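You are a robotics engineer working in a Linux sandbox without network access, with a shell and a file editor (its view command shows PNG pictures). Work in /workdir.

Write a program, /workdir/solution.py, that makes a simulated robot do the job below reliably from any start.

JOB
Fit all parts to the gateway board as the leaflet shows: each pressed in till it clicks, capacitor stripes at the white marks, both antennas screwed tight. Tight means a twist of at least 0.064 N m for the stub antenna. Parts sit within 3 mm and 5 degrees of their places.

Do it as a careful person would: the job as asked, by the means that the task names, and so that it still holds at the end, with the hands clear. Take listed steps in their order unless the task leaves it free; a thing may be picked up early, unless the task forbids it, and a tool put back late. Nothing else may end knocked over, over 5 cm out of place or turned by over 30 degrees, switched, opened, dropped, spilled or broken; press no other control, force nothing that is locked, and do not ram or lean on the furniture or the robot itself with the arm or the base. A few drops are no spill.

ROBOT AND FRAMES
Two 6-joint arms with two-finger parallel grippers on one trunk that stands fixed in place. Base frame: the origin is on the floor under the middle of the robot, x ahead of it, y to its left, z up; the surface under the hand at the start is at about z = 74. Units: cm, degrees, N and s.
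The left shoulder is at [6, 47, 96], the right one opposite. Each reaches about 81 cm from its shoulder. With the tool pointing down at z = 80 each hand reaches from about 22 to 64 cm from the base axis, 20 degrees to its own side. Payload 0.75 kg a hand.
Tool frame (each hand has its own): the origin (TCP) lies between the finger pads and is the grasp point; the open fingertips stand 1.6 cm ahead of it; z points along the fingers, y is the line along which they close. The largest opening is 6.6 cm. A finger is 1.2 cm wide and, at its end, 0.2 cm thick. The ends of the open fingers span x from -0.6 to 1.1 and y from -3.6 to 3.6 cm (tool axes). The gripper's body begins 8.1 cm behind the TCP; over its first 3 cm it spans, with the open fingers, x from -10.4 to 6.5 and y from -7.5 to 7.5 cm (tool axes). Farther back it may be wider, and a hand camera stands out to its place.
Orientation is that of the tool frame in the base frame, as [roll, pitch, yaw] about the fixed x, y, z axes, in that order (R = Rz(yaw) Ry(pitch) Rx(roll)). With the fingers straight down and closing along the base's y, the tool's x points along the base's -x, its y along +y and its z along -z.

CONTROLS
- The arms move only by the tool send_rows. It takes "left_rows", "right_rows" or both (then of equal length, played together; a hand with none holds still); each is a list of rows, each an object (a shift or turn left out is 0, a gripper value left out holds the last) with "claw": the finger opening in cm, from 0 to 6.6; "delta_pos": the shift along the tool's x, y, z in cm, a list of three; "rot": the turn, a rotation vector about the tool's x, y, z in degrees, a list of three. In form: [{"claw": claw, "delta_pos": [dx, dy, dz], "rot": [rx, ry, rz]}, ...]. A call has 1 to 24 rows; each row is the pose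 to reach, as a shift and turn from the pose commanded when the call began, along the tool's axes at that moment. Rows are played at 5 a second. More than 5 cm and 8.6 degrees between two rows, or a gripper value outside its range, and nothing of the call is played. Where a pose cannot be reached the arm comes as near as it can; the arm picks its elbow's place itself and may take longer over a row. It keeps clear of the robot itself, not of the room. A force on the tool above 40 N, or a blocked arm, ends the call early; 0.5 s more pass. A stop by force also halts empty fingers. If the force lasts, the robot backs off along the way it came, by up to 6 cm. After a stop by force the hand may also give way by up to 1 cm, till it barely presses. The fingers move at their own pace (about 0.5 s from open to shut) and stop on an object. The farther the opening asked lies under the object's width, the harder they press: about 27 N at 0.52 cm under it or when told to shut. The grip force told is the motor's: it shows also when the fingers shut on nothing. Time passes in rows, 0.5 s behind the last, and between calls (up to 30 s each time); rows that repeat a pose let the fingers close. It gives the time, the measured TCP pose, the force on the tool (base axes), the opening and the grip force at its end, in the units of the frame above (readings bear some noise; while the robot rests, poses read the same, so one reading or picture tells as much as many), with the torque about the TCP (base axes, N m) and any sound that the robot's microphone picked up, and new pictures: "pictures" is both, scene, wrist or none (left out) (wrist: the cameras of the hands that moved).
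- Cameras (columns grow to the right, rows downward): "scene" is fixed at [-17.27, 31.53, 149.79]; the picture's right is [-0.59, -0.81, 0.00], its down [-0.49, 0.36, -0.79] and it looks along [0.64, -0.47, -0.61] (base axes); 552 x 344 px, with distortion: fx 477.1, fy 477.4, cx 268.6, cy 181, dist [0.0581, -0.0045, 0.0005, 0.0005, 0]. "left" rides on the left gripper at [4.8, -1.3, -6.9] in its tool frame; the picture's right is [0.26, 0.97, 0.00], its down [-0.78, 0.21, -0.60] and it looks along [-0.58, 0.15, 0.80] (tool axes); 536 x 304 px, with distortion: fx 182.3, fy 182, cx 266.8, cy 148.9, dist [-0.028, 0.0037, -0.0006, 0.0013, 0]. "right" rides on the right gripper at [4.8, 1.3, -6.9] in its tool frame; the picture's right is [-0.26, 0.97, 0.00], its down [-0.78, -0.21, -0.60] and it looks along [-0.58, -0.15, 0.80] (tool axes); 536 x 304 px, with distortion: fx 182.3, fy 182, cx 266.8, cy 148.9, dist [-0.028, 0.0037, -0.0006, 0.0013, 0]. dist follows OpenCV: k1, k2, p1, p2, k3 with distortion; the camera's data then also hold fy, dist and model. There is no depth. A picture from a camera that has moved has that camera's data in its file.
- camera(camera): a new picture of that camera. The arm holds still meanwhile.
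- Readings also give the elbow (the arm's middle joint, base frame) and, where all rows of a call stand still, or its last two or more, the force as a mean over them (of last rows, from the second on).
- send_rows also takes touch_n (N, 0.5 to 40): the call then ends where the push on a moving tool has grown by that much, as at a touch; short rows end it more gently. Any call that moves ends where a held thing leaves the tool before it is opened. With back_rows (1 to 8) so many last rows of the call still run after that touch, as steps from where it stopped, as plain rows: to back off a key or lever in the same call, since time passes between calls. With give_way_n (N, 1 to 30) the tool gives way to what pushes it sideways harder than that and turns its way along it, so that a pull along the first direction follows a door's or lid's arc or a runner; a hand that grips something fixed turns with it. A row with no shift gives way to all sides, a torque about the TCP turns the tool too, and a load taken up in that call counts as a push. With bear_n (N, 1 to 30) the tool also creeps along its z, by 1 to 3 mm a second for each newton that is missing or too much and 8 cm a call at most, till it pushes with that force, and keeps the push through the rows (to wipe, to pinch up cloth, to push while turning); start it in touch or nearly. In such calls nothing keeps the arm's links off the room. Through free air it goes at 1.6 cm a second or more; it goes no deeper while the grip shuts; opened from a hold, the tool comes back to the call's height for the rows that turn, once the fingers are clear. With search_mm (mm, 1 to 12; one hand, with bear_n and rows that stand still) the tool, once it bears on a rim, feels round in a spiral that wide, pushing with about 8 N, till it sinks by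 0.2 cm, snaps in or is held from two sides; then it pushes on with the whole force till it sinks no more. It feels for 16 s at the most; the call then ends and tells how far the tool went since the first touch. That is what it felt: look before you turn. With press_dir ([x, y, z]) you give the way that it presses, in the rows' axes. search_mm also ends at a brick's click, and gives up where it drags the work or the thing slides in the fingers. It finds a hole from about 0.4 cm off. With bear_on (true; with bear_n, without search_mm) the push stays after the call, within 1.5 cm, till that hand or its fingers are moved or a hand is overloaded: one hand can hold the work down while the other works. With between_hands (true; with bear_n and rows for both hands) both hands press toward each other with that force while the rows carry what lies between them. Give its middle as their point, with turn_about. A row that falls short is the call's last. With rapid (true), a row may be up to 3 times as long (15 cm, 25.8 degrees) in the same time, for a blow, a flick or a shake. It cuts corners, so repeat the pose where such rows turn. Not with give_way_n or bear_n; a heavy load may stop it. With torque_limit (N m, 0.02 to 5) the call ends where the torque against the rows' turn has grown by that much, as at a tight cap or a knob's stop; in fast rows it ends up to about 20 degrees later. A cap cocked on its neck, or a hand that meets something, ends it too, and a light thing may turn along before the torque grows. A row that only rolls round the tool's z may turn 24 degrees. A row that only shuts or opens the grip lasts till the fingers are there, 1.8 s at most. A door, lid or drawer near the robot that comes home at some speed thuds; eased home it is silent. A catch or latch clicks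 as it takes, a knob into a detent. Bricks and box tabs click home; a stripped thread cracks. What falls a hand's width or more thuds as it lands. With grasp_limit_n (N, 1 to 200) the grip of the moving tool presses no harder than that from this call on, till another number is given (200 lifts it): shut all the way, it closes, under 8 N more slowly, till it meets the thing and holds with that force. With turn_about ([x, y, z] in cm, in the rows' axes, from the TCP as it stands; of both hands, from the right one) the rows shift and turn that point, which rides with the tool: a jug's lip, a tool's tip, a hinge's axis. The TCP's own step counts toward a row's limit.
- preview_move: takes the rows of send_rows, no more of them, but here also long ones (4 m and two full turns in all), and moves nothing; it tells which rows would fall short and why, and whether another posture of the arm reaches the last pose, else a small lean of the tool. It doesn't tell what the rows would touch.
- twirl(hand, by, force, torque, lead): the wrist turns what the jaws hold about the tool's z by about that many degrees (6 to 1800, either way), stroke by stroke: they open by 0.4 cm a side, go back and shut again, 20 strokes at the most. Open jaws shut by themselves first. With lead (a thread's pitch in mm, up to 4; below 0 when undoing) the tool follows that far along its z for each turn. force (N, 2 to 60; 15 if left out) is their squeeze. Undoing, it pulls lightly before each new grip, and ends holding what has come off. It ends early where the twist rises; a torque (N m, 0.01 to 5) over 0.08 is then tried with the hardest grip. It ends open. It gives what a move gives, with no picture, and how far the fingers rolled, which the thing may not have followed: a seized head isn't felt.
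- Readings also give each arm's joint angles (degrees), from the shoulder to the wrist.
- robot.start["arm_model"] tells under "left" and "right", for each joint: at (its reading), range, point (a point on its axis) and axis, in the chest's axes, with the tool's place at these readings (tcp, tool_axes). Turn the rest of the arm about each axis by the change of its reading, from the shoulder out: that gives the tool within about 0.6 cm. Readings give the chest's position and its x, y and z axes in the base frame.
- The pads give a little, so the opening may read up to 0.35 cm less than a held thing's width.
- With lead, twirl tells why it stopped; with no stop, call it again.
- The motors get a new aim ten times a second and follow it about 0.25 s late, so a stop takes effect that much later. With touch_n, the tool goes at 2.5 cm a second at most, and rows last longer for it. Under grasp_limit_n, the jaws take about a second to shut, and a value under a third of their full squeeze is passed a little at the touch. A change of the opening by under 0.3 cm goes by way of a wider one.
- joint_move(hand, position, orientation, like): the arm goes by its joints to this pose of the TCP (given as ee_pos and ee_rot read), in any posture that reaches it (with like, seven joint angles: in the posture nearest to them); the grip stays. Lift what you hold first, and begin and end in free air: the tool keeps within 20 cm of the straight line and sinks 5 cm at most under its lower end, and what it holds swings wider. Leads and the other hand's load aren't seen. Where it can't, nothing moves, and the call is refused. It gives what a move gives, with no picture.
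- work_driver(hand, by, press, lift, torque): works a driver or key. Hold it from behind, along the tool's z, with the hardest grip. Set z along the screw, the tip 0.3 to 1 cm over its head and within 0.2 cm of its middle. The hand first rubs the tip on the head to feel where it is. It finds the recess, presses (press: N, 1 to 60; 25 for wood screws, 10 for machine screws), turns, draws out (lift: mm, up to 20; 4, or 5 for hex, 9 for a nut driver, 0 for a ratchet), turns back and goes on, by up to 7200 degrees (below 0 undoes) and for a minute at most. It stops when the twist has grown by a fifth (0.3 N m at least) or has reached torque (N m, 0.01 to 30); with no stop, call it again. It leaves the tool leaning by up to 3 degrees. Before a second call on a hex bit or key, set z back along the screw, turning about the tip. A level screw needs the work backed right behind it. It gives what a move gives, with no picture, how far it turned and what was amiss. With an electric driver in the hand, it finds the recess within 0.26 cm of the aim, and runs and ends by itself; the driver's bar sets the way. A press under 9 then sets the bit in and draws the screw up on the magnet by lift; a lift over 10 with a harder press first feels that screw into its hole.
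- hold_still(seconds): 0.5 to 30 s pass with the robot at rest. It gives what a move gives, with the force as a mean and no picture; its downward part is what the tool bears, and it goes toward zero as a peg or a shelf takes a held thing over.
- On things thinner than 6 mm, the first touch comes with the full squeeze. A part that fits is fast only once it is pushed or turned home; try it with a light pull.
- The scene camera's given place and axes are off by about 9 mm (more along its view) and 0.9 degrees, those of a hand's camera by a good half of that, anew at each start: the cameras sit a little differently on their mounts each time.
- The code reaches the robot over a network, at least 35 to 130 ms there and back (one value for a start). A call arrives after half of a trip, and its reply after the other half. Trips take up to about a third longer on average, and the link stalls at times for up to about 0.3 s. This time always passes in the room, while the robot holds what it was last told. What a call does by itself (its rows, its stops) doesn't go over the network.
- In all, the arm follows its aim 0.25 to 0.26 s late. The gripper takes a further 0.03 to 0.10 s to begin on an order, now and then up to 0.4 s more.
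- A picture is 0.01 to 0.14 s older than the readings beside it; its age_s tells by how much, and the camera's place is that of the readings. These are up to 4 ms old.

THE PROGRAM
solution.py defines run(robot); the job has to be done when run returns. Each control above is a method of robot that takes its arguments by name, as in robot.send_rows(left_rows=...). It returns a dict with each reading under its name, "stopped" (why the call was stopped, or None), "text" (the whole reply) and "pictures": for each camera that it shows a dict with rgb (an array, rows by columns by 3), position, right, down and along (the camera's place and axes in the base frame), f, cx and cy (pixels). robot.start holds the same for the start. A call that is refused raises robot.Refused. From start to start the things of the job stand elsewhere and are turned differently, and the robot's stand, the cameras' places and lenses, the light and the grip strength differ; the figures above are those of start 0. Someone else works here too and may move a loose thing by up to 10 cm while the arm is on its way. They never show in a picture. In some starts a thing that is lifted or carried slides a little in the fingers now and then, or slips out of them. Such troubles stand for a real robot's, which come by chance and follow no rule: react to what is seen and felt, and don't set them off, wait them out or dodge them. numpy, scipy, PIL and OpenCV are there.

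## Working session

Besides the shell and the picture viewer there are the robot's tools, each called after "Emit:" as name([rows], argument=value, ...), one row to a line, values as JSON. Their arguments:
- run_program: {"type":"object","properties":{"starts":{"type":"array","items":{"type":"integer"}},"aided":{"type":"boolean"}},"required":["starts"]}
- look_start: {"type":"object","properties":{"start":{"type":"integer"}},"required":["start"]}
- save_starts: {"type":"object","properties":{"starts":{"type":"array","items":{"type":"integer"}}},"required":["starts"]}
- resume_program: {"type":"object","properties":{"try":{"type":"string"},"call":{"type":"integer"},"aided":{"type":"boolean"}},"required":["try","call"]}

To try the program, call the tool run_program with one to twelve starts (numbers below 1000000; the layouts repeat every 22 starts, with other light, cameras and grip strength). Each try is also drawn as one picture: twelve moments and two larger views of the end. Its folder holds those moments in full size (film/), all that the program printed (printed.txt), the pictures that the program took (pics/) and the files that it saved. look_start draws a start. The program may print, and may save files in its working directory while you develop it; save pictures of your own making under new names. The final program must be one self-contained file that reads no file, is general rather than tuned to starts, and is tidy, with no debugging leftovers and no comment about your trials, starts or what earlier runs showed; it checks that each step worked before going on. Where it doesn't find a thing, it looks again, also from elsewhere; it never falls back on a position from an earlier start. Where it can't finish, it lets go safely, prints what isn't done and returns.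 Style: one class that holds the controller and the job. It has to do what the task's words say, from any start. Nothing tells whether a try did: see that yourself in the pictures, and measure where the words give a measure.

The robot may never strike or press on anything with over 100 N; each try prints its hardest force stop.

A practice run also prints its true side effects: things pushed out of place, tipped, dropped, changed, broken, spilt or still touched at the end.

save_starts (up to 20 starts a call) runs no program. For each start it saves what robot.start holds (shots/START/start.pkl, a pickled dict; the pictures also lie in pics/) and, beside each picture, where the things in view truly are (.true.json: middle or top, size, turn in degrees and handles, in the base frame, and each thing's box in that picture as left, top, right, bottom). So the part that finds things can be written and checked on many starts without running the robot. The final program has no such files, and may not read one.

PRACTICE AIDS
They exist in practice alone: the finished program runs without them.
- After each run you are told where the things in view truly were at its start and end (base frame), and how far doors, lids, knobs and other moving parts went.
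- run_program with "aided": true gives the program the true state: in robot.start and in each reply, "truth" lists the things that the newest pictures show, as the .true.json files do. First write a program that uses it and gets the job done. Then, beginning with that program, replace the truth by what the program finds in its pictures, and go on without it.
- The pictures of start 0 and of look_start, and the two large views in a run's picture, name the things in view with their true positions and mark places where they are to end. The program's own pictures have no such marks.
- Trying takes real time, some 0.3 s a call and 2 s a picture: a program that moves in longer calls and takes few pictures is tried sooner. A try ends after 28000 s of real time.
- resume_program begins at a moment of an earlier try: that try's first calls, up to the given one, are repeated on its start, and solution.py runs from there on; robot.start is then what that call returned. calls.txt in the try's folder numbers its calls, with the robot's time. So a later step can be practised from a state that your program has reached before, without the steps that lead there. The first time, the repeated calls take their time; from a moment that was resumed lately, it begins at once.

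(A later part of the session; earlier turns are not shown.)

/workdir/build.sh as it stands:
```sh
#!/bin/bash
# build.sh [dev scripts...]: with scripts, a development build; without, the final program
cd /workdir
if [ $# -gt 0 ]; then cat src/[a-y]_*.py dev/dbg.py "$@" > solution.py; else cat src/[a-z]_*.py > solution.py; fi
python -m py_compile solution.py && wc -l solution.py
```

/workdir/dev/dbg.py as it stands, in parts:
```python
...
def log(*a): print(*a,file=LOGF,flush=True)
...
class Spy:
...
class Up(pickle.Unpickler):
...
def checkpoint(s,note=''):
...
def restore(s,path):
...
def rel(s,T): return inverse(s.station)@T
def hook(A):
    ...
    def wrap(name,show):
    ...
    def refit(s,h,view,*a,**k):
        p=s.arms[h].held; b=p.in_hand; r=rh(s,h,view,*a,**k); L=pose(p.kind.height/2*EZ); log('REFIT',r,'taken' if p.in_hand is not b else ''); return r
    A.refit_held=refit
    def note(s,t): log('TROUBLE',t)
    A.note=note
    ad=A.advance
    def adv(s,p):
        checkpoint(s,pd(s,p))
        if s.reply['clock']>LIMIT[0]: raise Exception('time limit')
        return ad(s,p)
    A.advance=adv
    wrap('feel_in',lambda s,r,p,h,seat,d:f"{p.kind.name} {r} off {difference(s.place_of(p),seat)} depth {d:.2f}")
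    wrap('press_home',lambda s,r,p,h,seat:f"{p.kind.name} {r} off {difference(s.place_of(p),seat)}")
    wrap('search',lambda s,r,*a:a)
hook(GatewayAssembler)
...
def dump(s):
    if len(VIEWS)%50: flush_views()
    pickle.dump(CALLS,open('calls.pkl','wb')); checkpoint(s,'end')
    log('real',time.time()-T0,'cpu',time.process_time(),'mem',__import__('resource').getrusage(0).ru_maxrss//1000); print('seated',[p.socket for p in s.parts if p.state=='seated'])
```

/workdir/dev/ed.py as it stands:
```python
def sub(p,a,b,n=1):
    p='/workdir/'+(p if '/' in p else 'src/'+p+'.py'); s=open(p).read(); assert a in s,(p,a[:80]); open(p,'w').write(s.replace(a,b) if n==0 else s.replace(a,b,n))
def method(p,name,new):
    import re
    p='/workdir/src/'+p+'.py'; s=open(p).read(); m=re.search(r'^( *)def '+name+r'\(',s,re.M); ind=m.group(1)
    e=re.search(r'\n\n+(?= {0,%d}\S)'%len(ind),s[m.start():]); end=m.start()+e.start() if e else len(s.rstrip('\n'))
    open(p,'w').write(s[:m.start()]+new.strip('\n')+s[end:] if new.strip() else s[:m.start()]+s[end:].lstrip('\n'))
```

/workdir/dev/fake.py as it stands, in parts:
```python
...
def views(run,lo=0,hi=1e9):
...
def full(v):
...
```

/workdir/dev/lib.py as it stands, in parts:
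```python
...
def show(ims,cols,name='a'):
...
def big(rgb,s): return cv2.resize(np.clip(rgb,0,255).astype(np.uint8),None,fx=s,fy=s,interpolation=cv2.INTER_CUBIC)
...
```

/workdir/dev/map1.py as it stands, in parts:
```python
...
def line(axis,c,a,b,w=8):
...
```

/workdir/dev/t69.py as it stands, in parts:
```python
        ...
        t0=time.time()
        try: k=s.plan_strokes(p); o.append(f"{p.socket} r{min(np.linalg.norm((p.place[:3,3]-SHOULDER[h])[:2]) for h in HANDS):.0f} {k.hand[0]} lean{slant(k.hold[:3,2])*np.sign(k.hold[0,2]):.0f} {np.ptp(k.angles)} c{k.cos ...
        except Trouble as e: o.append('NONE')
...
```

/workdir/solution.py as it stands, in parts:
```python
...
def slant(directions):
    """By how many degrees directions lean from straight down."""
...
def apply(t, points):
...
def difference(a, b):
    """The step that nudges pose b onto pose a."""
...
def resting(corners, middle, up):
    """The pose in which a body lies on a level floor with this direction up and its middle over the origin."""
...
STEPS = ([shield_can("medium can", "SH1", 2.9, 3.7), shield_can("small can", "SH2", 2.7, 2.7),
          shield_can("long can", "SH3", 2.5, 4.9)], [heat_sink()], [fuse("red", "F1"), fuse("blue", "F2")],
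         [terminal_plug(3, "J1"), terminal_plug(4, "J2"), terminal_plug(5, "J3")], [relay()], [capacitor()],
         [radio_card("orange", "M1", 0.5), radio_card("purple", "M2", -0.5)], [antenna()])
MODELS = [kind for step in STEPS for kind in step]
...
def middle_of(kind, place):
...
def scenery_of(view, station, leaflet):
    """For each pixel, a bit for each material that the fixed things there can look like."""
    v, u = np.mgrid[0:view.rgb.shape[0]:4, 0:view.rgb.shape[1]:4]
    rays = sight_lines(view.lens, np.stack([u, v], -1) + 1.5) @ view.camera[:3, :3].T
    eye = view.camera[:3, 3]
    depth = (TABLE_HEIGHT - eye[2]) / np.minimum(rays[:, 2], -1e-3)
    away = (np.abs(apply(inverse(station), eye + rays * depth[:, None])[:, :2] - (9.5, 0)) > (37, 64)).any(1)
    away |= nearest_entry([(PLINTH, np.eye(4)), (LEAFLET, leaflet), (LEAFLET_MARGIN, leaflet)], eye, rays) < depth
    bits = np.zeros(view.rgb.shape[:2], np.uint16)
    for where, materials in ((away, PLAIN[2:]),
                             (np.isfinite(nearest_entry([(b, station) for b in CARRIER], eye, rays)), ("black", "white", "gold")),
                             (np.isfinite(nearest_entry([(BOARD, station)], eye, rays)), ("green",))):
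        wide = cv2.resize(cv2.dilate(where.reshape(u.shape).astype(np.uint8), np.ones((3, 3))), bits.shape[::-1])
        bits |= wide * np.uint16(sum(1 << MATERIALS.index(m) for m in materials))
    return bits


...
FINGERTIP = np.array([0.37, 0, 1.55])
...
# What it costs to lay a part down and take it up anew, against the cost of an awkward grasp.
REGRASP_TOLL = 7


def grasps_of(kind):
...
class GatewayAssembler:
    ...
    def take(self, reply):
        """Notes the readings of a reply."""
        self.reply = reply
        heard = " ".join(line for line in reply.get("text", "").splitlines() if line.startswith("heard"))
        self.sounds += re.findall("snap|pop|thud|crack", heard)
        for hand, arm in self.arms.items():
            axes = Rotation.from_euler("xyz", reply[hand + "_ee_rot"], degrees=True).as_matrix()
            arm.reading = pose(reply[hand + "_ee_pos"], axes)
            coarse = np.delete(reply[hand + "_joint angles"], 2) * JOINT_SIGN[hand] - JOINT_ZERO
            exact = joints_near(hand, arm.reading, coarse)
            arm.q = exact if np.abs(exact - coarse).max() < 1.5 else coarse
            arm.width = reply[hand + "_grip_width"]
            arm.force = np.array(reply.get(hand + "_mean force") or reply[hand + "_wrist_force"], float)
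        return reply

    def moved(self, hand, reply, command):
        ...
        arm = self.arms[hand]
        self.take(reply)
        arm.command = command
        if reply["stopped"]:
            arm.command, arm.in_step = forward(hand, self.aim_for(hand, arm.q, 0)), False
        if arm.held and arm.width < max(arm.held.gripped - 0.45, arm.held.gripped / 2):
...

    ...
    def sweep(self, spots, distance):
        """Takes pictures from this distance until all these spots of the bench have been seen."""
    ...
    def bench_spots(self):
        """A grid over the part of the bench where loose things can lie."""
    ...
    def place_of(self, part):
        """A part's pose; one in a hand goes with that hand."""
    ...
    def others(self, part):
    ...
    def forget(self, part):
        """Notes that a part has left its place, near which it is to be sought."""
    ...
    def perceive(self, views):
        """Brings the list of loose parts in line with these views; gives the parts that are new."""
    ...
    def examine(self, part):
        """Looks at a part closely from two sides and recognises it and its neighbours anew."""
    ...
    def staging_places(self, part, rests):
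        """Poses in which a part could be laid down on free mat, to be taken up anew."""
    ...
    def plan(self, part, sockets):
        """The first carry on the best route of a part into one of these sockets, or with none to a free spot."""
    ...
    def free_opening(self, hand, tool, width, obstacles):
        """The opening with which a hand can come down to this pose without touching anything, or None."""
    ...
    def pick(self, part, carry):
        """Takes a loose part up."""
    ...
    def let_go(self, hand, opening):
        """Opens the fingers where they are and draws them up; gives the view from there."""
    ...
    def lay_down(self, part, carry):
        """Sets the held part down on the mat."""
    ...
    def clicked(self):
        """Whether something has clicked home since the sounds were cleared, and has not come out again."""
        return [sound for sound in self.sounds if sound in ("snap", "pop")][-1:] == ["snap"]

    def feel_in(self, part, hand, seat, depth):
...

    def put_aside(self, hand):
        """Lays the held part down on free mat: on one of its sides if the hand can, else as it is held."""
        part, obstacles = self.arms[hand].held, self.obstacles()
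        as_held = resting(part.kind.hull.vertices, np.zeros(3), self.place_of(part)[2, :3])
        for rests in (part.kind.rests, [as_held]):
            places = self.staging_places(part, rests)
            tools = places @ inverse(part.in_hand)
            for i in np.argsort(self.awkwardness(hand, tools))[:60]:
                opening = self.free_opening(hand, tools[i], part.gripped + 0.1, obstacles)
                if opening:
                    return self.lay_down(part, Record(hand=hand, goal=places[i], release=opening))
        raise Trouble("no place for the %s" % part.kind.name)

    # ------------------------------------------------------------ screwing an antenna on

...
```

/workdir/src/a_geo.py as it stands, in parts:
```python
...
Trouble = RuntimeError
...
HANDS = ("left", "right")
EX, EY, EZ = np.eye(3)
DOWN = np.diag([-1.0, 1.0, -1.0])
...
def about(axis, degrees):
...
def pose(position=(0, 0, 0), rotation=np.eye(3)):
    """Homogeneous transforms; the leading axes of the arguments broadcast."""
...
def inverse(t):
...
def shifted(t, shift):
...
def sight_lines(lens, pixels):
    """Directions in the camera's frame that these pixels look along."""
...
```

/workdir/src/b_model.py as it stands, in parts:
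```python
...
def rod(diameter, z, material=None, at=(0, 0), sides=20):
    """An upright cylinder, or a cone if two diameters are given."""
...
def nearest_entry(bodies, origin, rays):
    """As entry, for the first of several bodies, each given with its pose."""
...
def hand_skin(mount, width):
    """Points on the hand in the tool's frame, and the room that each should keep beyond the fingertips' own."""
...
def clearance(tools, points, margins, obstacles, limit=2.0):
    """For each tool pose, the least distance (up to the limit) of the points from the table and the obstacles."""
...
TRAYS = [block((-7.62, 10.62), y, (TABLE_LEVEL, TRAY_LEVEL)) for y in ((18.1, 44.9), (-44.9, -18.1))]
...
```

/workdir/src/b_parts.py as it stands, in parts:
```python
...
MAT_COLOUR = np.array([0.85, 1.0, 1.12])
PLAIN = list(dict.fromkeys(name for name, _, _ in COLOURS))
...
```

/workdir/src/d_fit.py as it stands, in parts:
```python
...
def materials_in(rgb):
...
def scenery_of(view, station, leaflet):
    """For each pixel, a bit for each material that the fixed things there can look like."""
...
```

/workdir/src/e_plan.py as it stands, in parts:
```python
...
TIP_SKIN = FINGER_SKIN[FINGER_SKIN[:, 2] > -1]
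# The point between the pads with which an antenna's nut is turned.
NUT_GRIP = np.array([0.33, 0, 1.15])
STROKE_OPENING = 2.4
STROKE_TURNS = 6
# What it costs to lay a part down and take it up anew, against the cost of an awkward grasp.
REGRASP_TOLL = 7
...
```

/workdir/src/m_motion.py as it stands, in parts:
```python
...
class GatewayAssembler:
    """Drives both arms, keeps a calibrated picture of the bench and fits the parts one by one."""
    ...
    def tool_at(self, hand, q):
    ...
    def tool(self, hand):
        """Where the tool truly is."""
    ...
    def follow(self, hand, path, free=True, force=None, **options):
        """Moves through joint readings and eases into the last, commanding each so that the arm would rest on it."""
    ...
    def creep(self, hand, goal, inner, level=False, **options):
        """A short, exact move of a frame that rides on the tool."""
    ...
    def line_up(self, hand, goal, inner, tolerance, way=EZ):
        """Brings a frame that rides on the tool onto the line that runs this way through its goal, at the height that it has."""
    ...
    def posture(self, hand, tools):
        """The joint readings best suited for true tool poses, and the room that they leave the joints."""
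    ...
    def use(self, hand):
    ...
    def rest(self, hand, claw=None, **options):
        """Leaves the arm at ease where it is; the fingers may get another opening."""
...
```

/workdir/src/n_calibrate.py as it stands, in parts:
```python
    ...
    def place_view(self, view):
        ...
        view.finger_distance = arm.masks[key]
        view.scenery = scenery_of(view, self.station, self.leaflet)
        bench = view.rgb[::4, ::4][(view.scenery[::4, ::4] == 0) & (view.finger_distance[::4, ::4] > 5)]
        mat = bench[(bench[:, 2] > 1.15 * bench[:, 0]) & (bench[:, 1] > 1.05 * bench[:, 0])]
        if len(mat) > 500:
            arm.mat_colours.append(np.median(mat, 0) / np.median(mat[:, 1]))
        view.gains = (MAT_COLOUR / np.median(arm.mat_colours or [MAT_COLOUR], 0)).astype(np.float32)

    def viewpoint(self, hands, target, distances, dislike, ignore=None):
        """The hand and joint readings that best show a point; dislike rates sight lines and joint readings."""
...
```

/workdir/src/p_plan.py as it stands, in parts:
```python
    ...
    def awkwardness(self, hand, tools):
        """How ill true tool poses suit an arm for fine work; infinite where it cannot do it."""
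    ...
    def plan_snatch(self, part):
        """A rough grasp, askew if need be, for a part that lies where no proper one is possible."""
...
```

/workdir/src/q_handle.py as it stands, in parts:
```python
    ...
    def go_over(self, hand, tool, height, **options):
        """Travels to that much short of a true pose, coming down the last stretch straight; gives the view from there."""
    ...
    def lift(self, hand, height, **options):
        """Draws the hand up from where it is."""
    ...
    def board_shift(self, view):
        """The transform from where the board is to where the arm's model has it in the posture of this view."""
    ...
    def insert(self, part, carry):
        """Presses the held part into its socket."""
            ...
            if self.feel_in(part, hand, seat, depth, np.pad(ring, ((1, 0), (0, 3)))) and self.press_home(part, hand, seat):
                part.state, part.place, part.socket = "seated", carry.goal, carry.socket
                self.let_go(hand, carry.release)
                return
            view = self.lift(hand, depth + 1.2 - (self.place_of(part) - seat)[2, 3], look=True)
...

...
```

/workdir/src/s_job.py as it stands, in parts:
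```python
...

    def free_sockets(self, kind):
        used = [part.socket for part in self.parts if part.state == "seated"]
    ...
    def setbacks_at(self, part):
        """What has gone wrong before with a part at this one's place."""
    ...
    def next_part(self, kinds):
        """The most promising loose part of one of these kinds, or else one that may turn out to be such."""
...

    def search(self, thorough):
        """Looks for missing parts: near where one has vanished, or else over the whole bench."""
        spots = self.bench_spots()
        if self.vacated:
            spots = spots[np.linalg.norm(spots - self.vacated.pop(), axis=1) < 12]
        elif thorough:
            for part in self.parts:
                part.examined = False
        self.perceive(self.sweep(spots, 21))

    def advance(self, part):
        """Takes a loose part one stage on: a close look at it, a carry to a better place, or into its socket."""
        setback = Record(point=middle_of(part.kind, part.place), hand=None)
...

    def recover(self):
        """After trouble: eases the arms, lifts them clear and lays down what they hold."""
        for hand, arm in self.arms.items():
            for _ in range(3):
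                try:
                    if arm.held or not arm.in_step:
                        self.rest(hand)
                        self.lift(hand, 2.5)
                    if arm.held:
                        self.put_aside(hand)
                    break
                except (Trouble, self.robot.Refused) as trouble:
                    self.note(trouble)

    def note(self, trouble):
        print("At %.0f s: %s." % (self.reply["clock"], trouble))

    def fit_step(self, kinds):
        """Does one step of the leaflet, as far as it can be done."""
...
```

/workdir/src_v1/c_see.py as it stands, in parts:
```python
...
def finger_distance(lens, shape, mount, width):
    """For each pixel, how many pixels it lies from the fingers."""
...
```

```bash
cd /workdir; cat > src/r_screw.py <<'E'
    # ------------------------------------------------------------ screwing an antenna on

    def plan_strokes(self, part):
        """The hand, the hold and the range of angles for the longest easy strokes on an antenna: on its nut if there is room."""
        obstacles, angles, options = self.obstacles(part), np.arange(360, -360, -8), []
        for hand, lean, (height, width) in itertools.product(HANDS, (0, 15, -15, 24, -24, 32, -32, 40, -40), ANTENNA_GRIPS):
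            axes = about(EY, lean) @ DOWN
            hold = pose(height * EZ - axes @ STROKE_GRIP, axes)
            tools = pose(part.place[:3, 3], about(EZ, angles)) @ hold
            q, costs = self.posture(hand, tools)[0], self.awkwardness(hand, tools)
            good = np.isfinite(costs) & (np.abs(np.diff(q, axis=0, append=q[-1:])).max(1) < 20)
            for opening in (width, STROKE_OPENING):
                good &= clearance(tools, *hand_skin(self.arms[hand].mount, opening), obstacles, 0.5) > 0.3
            for first, count in itertools.product(range(45), range(5, 24, 2)):
                if good[first:first + count].all():
                    mine = costs[first:first + count]
                    options.append(Record(cost=30 / (count - 1) ** 0.5 + mine.mean() + mine.max() / 2 + height, hand=hand,
                                          hold=hold, width=width, angles=angles[first:first + count]))
        if not options:
            raise Trouble("no hand can turn the antenna")
        return min(options, key=lambda option: option.cost)

    def stroke_path(self, strokes, axis):
        """The joint readings along a stroke that tightens."""
        return self.posture(strokes.hand, pose(axis, about(EZ, strokes.angles)) @ strokes.hold)[0]

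    def stroke(self, strokes, axis, usual):
        """Grips the antenna, turns it under a light push and goes back open; gives the twists read, up to where they pass the usual."""
        hand, arm, foot = strokes.hand, self.arms[strokes.hand], inverse(strokes.hold)
        path, twists = self.stroke_path(strokes, axis), []
        start = self.tool_at(hand, path[0]) @ foot
        self.creep(hand, start, foot)
        self.line_up(hand, start, foot, 0.1)
        self.rest(hand, 0)
        if abs(arm.width - strokes.width) > 0.25:
            self.rest(hand, STROKE_OPENING)
            raise Trouble("the antenna is not between the fingers")
        for end in range(3, len(path) + 1, 2):
            self.follow(hand, path[end - 2:end], False, force=(foot, -3 * EZ))
            twists.append(self.reply[hand + "_ft_torque"][2])
            if (twists - usual[:len(twists)] > TIGHT_TWIST).sum() > 2 or arm.width < 0.6:
                break
        self.rest(hand, STROKE_OPENING)
        self.follow(hand, self.stroke_path(strokes, axis + 0.2 * EZ)[end - 2::-1])
        return np.array(twists)

    def tighten(self, part):
        """Screws down an antenna that stands on its jack."""
        strokes = self.plan_strokes(part)
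        hand = strokes.hand
        self.use(hand)
        self.rest(hand, STROKE_OPENING)
        view = self.go_over(hand, self.tool_at(hand, self.stroke_path(strokes, part.place[:3, 3])[0]), 1.5)
        axis = (self.board_shift(view) @ part.place)[:3, 3]
        return strokes, axis
E
python - <<'E'
import sys; sys.path.insert(0,'dev')
from ed import *
sub('e_plan','''# The point between the pads with which an antenna's nut is turned.
NUT_GRIP = np.array([0.33, 0, 1.15])
STROKE_OPENING = 2.4
STROKE_TURNS = 6
''','''# The point between the pads with which an antenna is turned, and its height and width at the nut and at the rod.
STROKE_GRIP = np.array([0.33, 0, 1.15])
ANTENNA_GRIPS = ((0.55, 1.3), (2.2, 1.0))
STROKE_OPENING = 2.4
# By how much the twist must grow (N m) for an antenna to count as tight.
TIGHT_TWIST = 0.1
''')
sub('dev/t69.py',"{np.ptp(k.angles)}","{np.ptp(k.angles)} w{k.width}")
E
cd dev; python t69.py | cut -d' ' -f1-8; grep CHECKPOINT ../runs/018_start1/log.txt;  grep CHECKPOINT ../runs/018_start9/log.txt; cat x10.py
```

```text
0 ANT1 r65 r lean32 96 w1.0 c15.2
1 ANT1 r56 r lean0 176 w1.0 c9.7
2 ANT1 r55 r lean0 176 w1.0 c9.6
3 ANT1 r62 r lean24 112 w1.0 c13.5
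4 ANT1 r61 r lean15 128 w1.0 c12.5
5 ANT1 r57 r lean0 176 w1.0 c9.9
6 ANT1 r56 r lean0 176 w1.0 c9.8
7 ANT1 r63 r lean24 112 w1.0 c13.6
8 ANT1 r56 r lean0 176 w1.0 c9.8
9 ANT1 r58 r lean0 176 w1.0 c10.6
10 ANT1 r61 r lean24 128 w1.0 c12.7
11 ANT1 r66 l lean32 80 w1.0 c16.5
12 ANT1 r67 l lean32 64 w1.0 c18.2
13 ANT1 r65 r lean32 96 w1.0 c15.9
14 ANT1 r64 l lean32 96 w1.0 c14.9
15 ANT1 r61 r lean24 128 w1.0 c12.9
16 ANT1 r64 l lean24 96 w1.0 c14.9
17 ANT1 r62 r lean24 128 w1.0 c13.2
18 ANT1 r63 r lean24 96 w1.0 c14.4
19 ANT1 r54 r lean0 176 w1.0 c9.4
CHECKPOINT 17  cpu 12
CHECKPOINT 37 on jack cpu 16
CHECKPOINT 149 end cpu 20
CHECKPOINT 24  cpu 12
CHECKPOINT 47 on jack cpu 15
CHECKPOINT 55 end cpu 16
def run(robot):
    s=GatewayAssembler(Spy(robot)); rng=np.random.default_rng(1); h='right'; a=s.arms[h]
    try:
        for hh in HANDS: s.swing(hh,PARKED)
        def go(b):
            A=a.q; steps=np.abs(difference(*(forward(h,np.linspace(A,b,21))[x] for x in (np.s_[1:],np.s_[:-1]))))
            count=20*max(np.linalg.norm(steps[:,:3],axis=1).max()/4.2,np.linalg.norm(steps[:,3:],axis=1).max()/7.8)
            t=s.reply['clock']; s.follow(h,list(np.linspace(A,b,int(count)+2)[1:]),False); return round(s.reply['clock']-t,1),int(count)+1
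        for i in range(24):
            b=np.array([rng.uniform(-10,40),rng.uniform(-95,-80),rng.uniform(95,115),rng.uniform(-80,80),rng.uniform(15,60)*(-1 if a.q[4]>0 else 1),rng.uniform(-150,150)])
            A=a.q.copy()
            try:
                if i<12: t=go(b)
                else:
                    m=(A+b)/2; m[4]=12*np.sign(A[4]); t=go(m); m[4]*=-1; t=t,go(m),go(b)
            except Trouble as e: t=e
            log('FLIP',i,A.round(),b.round(),(a.q-b).round(1),t)
    except Exception: log(traceback.format_exc())
    dump(s)
```

```bash
cd /workdir; python - <<'E'
import sys; sys.path.insert(0,'dev')
from ed import *
sub('r_screw','''            for opening in (width, STROKE_OPENING):
                good &= clearance(tools, *hand_skin(self.arms[hand].mount, opening), obstacles, 0.5) > 0.3''','''            for opening, room in ((1.6, 0), (STROKE_OPENING, 0.3)):
                good &= clearance(tools, *hand_skin(self.arms[hand].mount, opening), obstacles, 0.5) > room''')
E
cat > dev/x11.py <<'E'
def curve(s,st,axis,sign,name):
    h=st.hand; a=s.arms[h]; foot=inverse(st.hold); path=s.stroke_path(st,axis)[::sign]; start=s.tool_at(h,path[0])@foot
    k=np.abs(path-a.q).sum(1).argmin()
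    if k: s.follow(h,path[:k][::-1])
    s.creep(h,start,foot); s.line_up(h,start,foot,.1); s.rest(h,0); w=a.width; T=[]
    for q in path[1:]:
        s.follow(h,[q],False,force=(foot,-3*EZ)); T.append(round(100*s.reply['right_ft_torque'][2]))
    log('CURVE',name,w,T,rel(s,s.tool(h)@foot)[:3,3],s.sounds); s.rest(h,STROKE_OPENING)
def run(robot):
    s=GatewayAssembler(Spy(robot))
    try:
        restore(s,'/workdir/runs/018_start1/st/37.pkl'); s.setbacks=[]
        p=[p for p in s.parts if p.state=='seated'][0]
        st,axis=s.tighten(p); log('strokes',st.angles[[0,-1]],st.width); H=[]
        for i in range(10):
            usual=np.median(H,0) if len(H)>1 else np.full(30,9.)
            t=s.stroke(st,axis,usual); log('STROKE',i,(100*t).round().astype(int).tolist())
            if len(H)>1 and (t-usual[:len(t)]>.1).sum()>2: break
            H.append(t)
        rod=Record(**{**vars(st),'hold':shifted(st.hold,1.65*EZ),'width':1.0})
        curve(s,st,axis,1,'fwd'); curve(s,st,axis,-1,'back'); curve(s,st,axis,1,'fwd'); curve(s,st,axis,1,'fwd')
        s.lift('right',1.7); curve(s,rod,axis,1,'rod fwd');  curve(s,rod,axis,-1,'rod back'); curve(s,rod,axis,-1,'rod back'); curve(s,rod,axis,1,'rod fwd'); curve(s,rod,axis,1,'rod fwd'); curve(s,rod,axis,1,'rod fwd')
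        s.lift('right',6.5)
    except Exception: log(traceback.format_exc())
    dump(s)
E
./build.sh dev/x11.py
```

```text
2392 solution.py
```

Emit:
resume_program(try="018_start1", call=37, aided=true)

```text
start 1: the program ran to its end; ended at 529 s after 363 calls; force stops 0; side effects: none; picture: runs/020_start1/film.png
truly, at the start (base frame, cm): medium shield can middle [49.6, 20.3, 74.6], turned -151.0 degrees; small shield can middle [44.0, -75.7, 75.0], turned 128.0 degrees; long shield can middle [60.8, 3.9, 74.9], turned 37.0 degrees; heat sink middle [67.7, -52.5, 75.0], turned -16.0 degrees; heat sink middle [49.5, 3.3, 75.5], turned -75.0 degrees; blade fuse middle [30.9, -31.5, 74.2], turned 113.0 degrees; blade fuse middle [35.8, -38.5, 74.2], turned -142.0 degrees; three-way terminal plug middle [33.3, -64.0, 75.2], turned -55.0 degrees; four-way terminal plug middle [55.7, 18.9, 75.2], turned -78.0 degrees; five-way terminal plug middle [63.0, -42.1, 75.2], turned -118.0 degrees; plug-in relay middle [53.7, -3.9, 76.2], turned 158.0 degrees; plug-in relay middle [46.7, -47.5, 75.2], turned 90.0 degrees; plug-in relay middle [62.1, -6.4, 75.7], turned -148.0 degrees; capacitor middle [51.3, -52.6, 76.2], turned 26.0 degrees; capacitor middle [30.6, -51.6, 75.1], turned 127.0 degrees; radio card middle [50.7, -59.5, 75.1], turned -103.0 degrees
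truly, at the end (base frame, cm): medium shield can middle [49.6, 20.3, 74.6], turned -151.0 degrees; small shield can middle [44.0, -75.7, 75.0], turned 128.0 degrees; long shield can middle [60.8, 3.9, 74.9], turned 37.0 degrees; heat sink middle [67.7, -52.5, 75.0], turned -16.0 degrees; heat sink middle [49.5, 3.3, 75.5], turned -75.0 degrees; blade fuse middle [30.9, -31.5, 74.2], turned 113.0 degrees; blade fuse middle [35.8, -38.5, 74.2], turned -142.0 degrees; four-way terminal plug middle [55.7, 18.9, 75.2], turned -78.0 degrees; five-way terminal plug middle [63.0, -42.1, 75.2], turned -118.0 degrees; plug-in relay middle [53.7, -3.9, 76.2], turned 158.0 degrees; plug-in relay middle [46.7, -47.5, 75.2], turned 90.0 degrees; plug-in relay middle [62.1, -6.4, 75.7], turned -148.0 degrees; capacitor middle [51.3, -52.6, 76.2], turned 26.0 degrees; capacitor middle [30.6, -51.6, 75.1], turned 127.0 degrees; radio card middle [50.7, -59.5, 75.1], turned -103.0 degrees; radio card middle [26.7, 1.4, 74.6], turned -70.0 degrees
seated ['ANT2']
```

```bash
cd /workdir; grep -v '^  #' runs/020_start1/log.txt | sed 's/,//g' | cut -c1-200
```

```text
strokes [160 -16] 1.3
STROKE 0 [12 9 9 9 10 11 9 10 14 11 7]
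STROKE 1 [12 11 14 12 8 13 17 10 12 9 9]
STROKE 2 [9 9 8 11 10 7 9 11 11 12 10]
STROKE 3 [9 7 9 11 6 9 10 10 10 13 9]
STROKE 4 [11 14 9 12 8 13 9 12 12 12 5]
STROKE 5 [12 7 11 12 8 9 7 14 11 11 12]
STROKE 6 [22 36 25]
CURVE fwd 1.29 [26 7 25 48 29 30 16 10 30 38 39 22 20 13 33 44 31 28 23 32 39 38] [  6.09 -12.04   0.46] []
CURVE back 1.27 [-16 -26 -24 -22 -20 -18 -16 -19 -15 -16 -19 -15 -17 -20 -20 -4 -16 -10 -16 -19 -20 -14] [  6.06 -11.99   0.48] []
CURVE fwd 1.21 [9 12 12 9 8 19 11 10 14 8 23 12 10 9 16 13 11 16 30 31 45 36] [  6.   -12.03   0.46] []
CURVE fwd 1.28 [20 16 19 35 41 27 17 8 38 32 38 20 22 20 42 30 34 28 13 23 40 29] [  5.83 -11.97   0.4 ] []
CURVE rod fwd 1.06 [25 27 29 21 16 30 29 26 22 24 30 30 18 26 32 29 28 34 30 25 31 30] [  6.   -12.01   0.43] []
CURVE rod back 1.06 [-16 -17 -29 -21 -18 -16 -16 -14 -19 -15 -17 -17 -17 -5 -17 -15 -10 -17 -16 -8 -15 -9] [  6.04 -11.99   0.39] []
CURVE rod back 1.05 [-10 -17 -23 -18 -21 -13 -16 -16 -8 -10 -16 -16 -13 -15 -6 -15 -7 -19 -18 -7 -15 -7] [  6.04 -12.01   0.48] []
CURVE rod fwd 1.08 [9 7 7 15 9 10 15 13 11 10 8 21 11 19 13 19 13 15 17 13 20 20] [  6.05 -12.01   0.42] []
CURVE rod fwd 1.12 [17 19 19 8 9 20 5 12 18 9 9 19 11 20 12 11 24 11 25 18 30 34] [  5.89 -11.99   0.43] []
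CURVE rod fwd 1.11 [25 28 30 35 17 31 26 30 15 37 25 19 25 37 31 31 20 33 32 27 25 32] [  5.94 -11.95   0.46] []
CHECKPOINT 400 end cpu 7
real 672.4395673274994 cpu 7.273128182 mem 132
```

```bash
cd /workdir; python - <<'E'
import sys; sys.path.insert(0,'dev')
from ed import *
method('r_screw','stroke','''
    def stroke(self, strokes, axis, usual=None):
        """Turns the antenna under a light push and goes back open; gives the twists read, and whether they rose well over the
        usual ones. Without these, the fingers stay open, which shows the twist of the arm's own friction."""
        hand, arm, foot = strokes.hand, self.arms[strokes.hand], inverse(strokes.hold)
        path, twists, stiff = self.stroke_path(strokes, axis), [], False
        start = self.tool_at(hand, path[0]) @ foot
        self.creep(hand, start, foot)
        self.line_up(hand, start, foot, 0.1)
        if usual is not None:
            self.rest(hand, 0)
            if abs(arm.width - strokes.width) > 0.3:
                raise Trouble("the antenna is not between the fingers")
        for end in range(3, len(path) + 1, 2):
            self.follow(hand, path[end - 2:end], False, force=usual is not None and (foot, -3 * EZ))
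            twists.append(self.reply[hand + "_ft_torque"][2])
            if arm.width < 0.6:
                raise Trouble("the fingers slid off the antenna")
            stiff = usual is not None and (twists - usual[:len(twists)])[-3:].sum() > min(3, len(usual)) * TIGHT_TWIST
            if stiff:
                break
        self.rest(hand, STROKE_OPENING)
        self.follow(hand, self.stroke_path(strokes, axis + 0.2 * EZ)[end - 2::-1])
        return twists, stiff
''')
method('r_screw','tighten','''
    def tighten(self, part):
        """Screws down an antenna that stands on its jack, till it is stiff in two strokes running."""
        strokes = self.plan_strokes(part)
        hand, stiff_before = strokes.hand, False
        self.use(hand)
        self.rest(hand, STROKE_OPENING)
        view = self.go_over(hand, self.tool_at(hand, self.stroke_path(strokes, part.place[:3, 3])[0]), 1.5)
        axis = (self.board_shift(view) @ part.place)[:3, 3]
        easy, last_turn = [self.stroke(strokes, axis)[0]], part.turns + 5
        while not part.tight and part.turns < last_turn:
            twists, stiff = self.stroke(strokes, axis, np.median(easy, 0))
            part.turns += len(twists) * 2 * STROKE_STEP / 360
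            part.tight, stiff_before = stiff and stiff_before and part.turns > THREAD_TURNS, stiff
            easy += [] if stiff or part.turns > THREAD_TURNS else [twists]
        self.lift(hand, 6.5)
''')
sub('r_screw','np.arange(360, -360, -8)','np.arange(360, -360, -STROKE_STEP)')
sub('e_plan','''STROKE_OPENING = 2.4
''','''STROKE_OPENING, STROKE_STEP = 2.4, 8
THREAD_TURNS = 2.9
''')
sub('q_handle','''                part.state, part.place, part.socket = "seated", carry.goal, carry.socket
''','''                part.state, part.place, part.socket = "seated", carry.goal, carry.socket
                part.turns, part.tight = 0, part.kind.name != "antenna"
''')
sub('n_calibrate','''        view.scenery = scenery_of(view, self.station, self.leaflet)
''','''        view.gains = (MAT_COLOUR / np.median(arm.mat_colours or [MAT_COLOUR], 0)).astype(np.float32)
        view.scenery = scenery_of(view, self.station, self.leaflet)
''')
sub('n_calibrate','''np.median(mat[:, 1]))
        view.gains = (MAT_COLOUR / np.median(arm.mat_colours or [MAT_COLOUR], 0)).astype(np.float32)
''','''np.median(mat[:, 1]))
''')
E
cat > dev/t70.py <<'E'
from fake import *
import sys
W=PLAIN.index('white'); ims=[]
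for run in sys.argv[1:]:
    o=[]
    for v in views(run):
        full(v); vv,u=np.mgrid[0:304:4,0:536:4]; rays=sight_lines(v.lens,np.stack([u,vv],-1))@v.camera[:3,:3].T
        tr=np.isfinite(nearest_entry([(b,v.station) for b in TRAYS],v.camera[:3,3],rays)).reshape(u.shape); ok=(v.scenery[::4,::4]==0)&(v.finger_distance[::4,::4]>5)
        wh=materials_in(v.rgb[::4,::4]*v.gains)[...,W]>.5; a,b=[wh[ok&m].mean() if (ok&m).sum()>60 else 0 for m in (tr,~tr)]
        if max(a,b)>.12: o.append((v.n,int(100*a),int(100*b))); ims.append(big(v.rgb,.6)); cv2.putText(ims[-1],str(o[-1]),(4,16),0,.5,(255,0,255),2)
    print(run,o)
show(ims[::max(1,len(ims)//16)][:16],4)
E
cd dev; python t70.py 018_start0 018_start2 018_start3 018_start4;  for r in 0 2 3 4; do grep -m1 PERCEIVE ../runs/018_start$r/log.txt | sed -E 's/ up\[[^]]*\]//g; s/\[[^]]*\] //g'; done
```

```text
018_start0 [(322, 50, 2), (323, 60, 3), (327, 13, 1)]
018_start2 [(71, 23, 0), (162, 48, 0), (178, 23, 0), (216, 50, 2), (219, 27, 6), (302, 14, 5), (313, 10, 13), (352, 29, 4), (422, 20, 1), (425, 24, 0), (432, 26, 1), (438, 13, 0), (441, 21, 0), (450, 14, 0), (456, 20, 4)]
018_start3 [(20, 12, 2), (42, 42, 0), (56, 18, 0), (90, 54, 3), (97, 14, 0), (104, 20, 0), (128, 26, 1), (139, 13, 4), (153, 17, 0), (204, 76, 0), (208, 43, 0), (210, 76, 0), (215, 56, 0), (218, 24, 0), (220, 69, 0), (222, 75, 0), (235, 35, 2), (236, 36, 2), (237, 18, 0), (243, 29, 0), (244, 24, 0), (245, 77, 0), (249, 12, 0), (252, 16, 0), (254, 60, 0), (255, 72, 2), (256, 55, 1), (258, 17, 0), (259, 32, 0), (265, 33, 1), (304, 15, 3), (340, 15, 3), (380, 15, 0), (383, 15, 0), (392, 62, 0), (394, 20, 0), (395, 73, 0), (396, 70, 0)]
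018_start4 [(411, 0, 14), (480, 0, 13)]
PERCEIVE orange radio card m0.77; long can m1.02 lean; capacitor m0.71; orange radio card m1.18 lean; medium can m1.08 lean; small can m1.13; antenna m0.42; heat sink m0.67 lean; 4-way plug m0.89; 3-way plug m1.06; relay m0.77; 5-way plug m1.01; heat sink m0.54; relay m1.11; antenna m0.36; blue fuse m0.94 lean; relay m0.90; capacitor m0.85 (28.5s)
PERCEIVE purple radio card m0.71 lean; medium can m1.08; capacitor m0.73; relay m0.97; 5-way plug m1.09; orange radio card m0.68 lean; heat sink m0.46; 4-way plug m1.12; long can m1.10; capacitor m0.62; relay m1.00; antenna m0.44; heat sink m0.63; small can m0.96; relay m1.06; 3-way plug m1.17; red fuse m0.52; blue fuse m0.93 lean; antenna m0.46 lean; orange radio card m0.90 (28.2s)
PERCEIVE purple radio card m0.84; orange radio card m0.95; heat sink m0.96; medium can m0.87; heat sink m0.86; relay m0.88; 5-way plug m1.23; long can m1.27; 4-way plug m1.08; 3-way plug m0.97; relay m1.18; antenna m0.55; small can m1.26 lean; blue fuse m0.92; relay m1.15; capacitor m0.88; capacitor m0.76 lean; antenna m0.71; red fuse m0.51 (29.1s)
PERCEIVE medium can m1.08; orange radio card m1.13; heat sink m0.82; capacitor m0.43; relay m1.00; long can m1.26; antenna m0.45; purple radio card m0.94; 4-way plug m0.87; 3-way plug m0.93; relay m0.97; small can m0.94; 5-way plug m1.03; relay m1.06; heat sink m0.55; blue fuse m0.51; capacitor m0.61; red fuse m0.55; antenna m0.42 (22.6s)
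```

View /workdir/v/a.png

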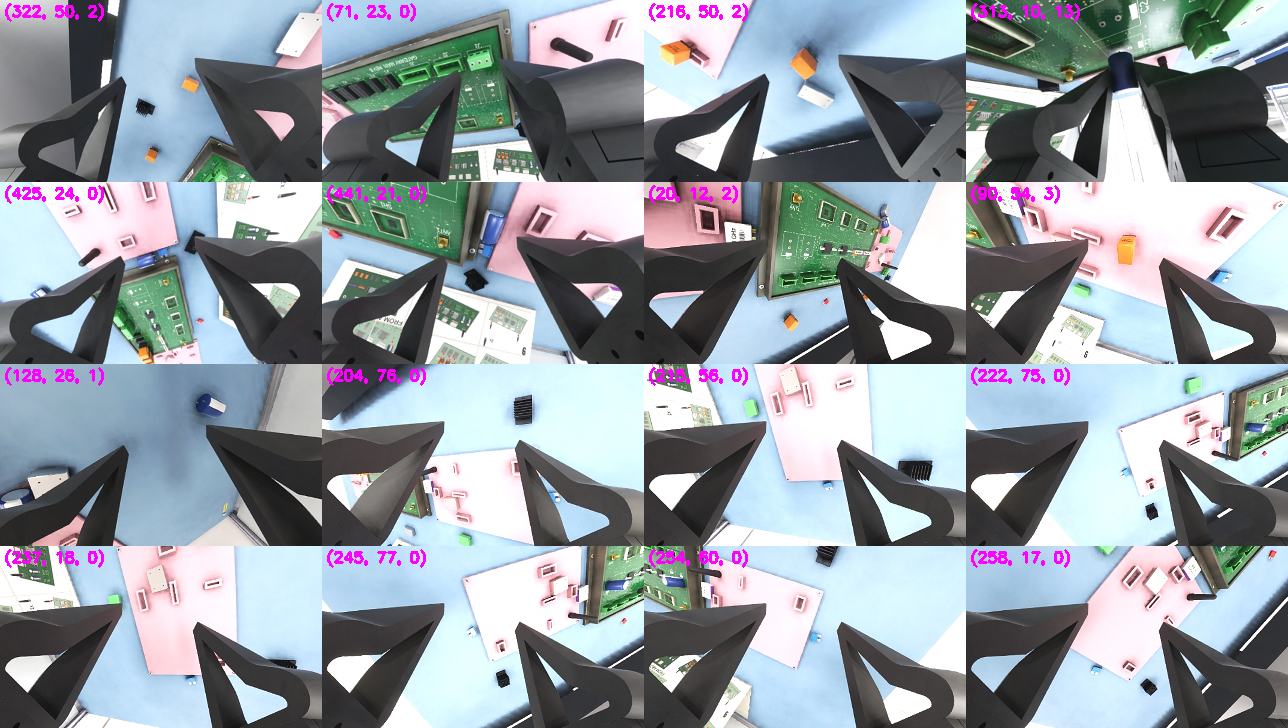

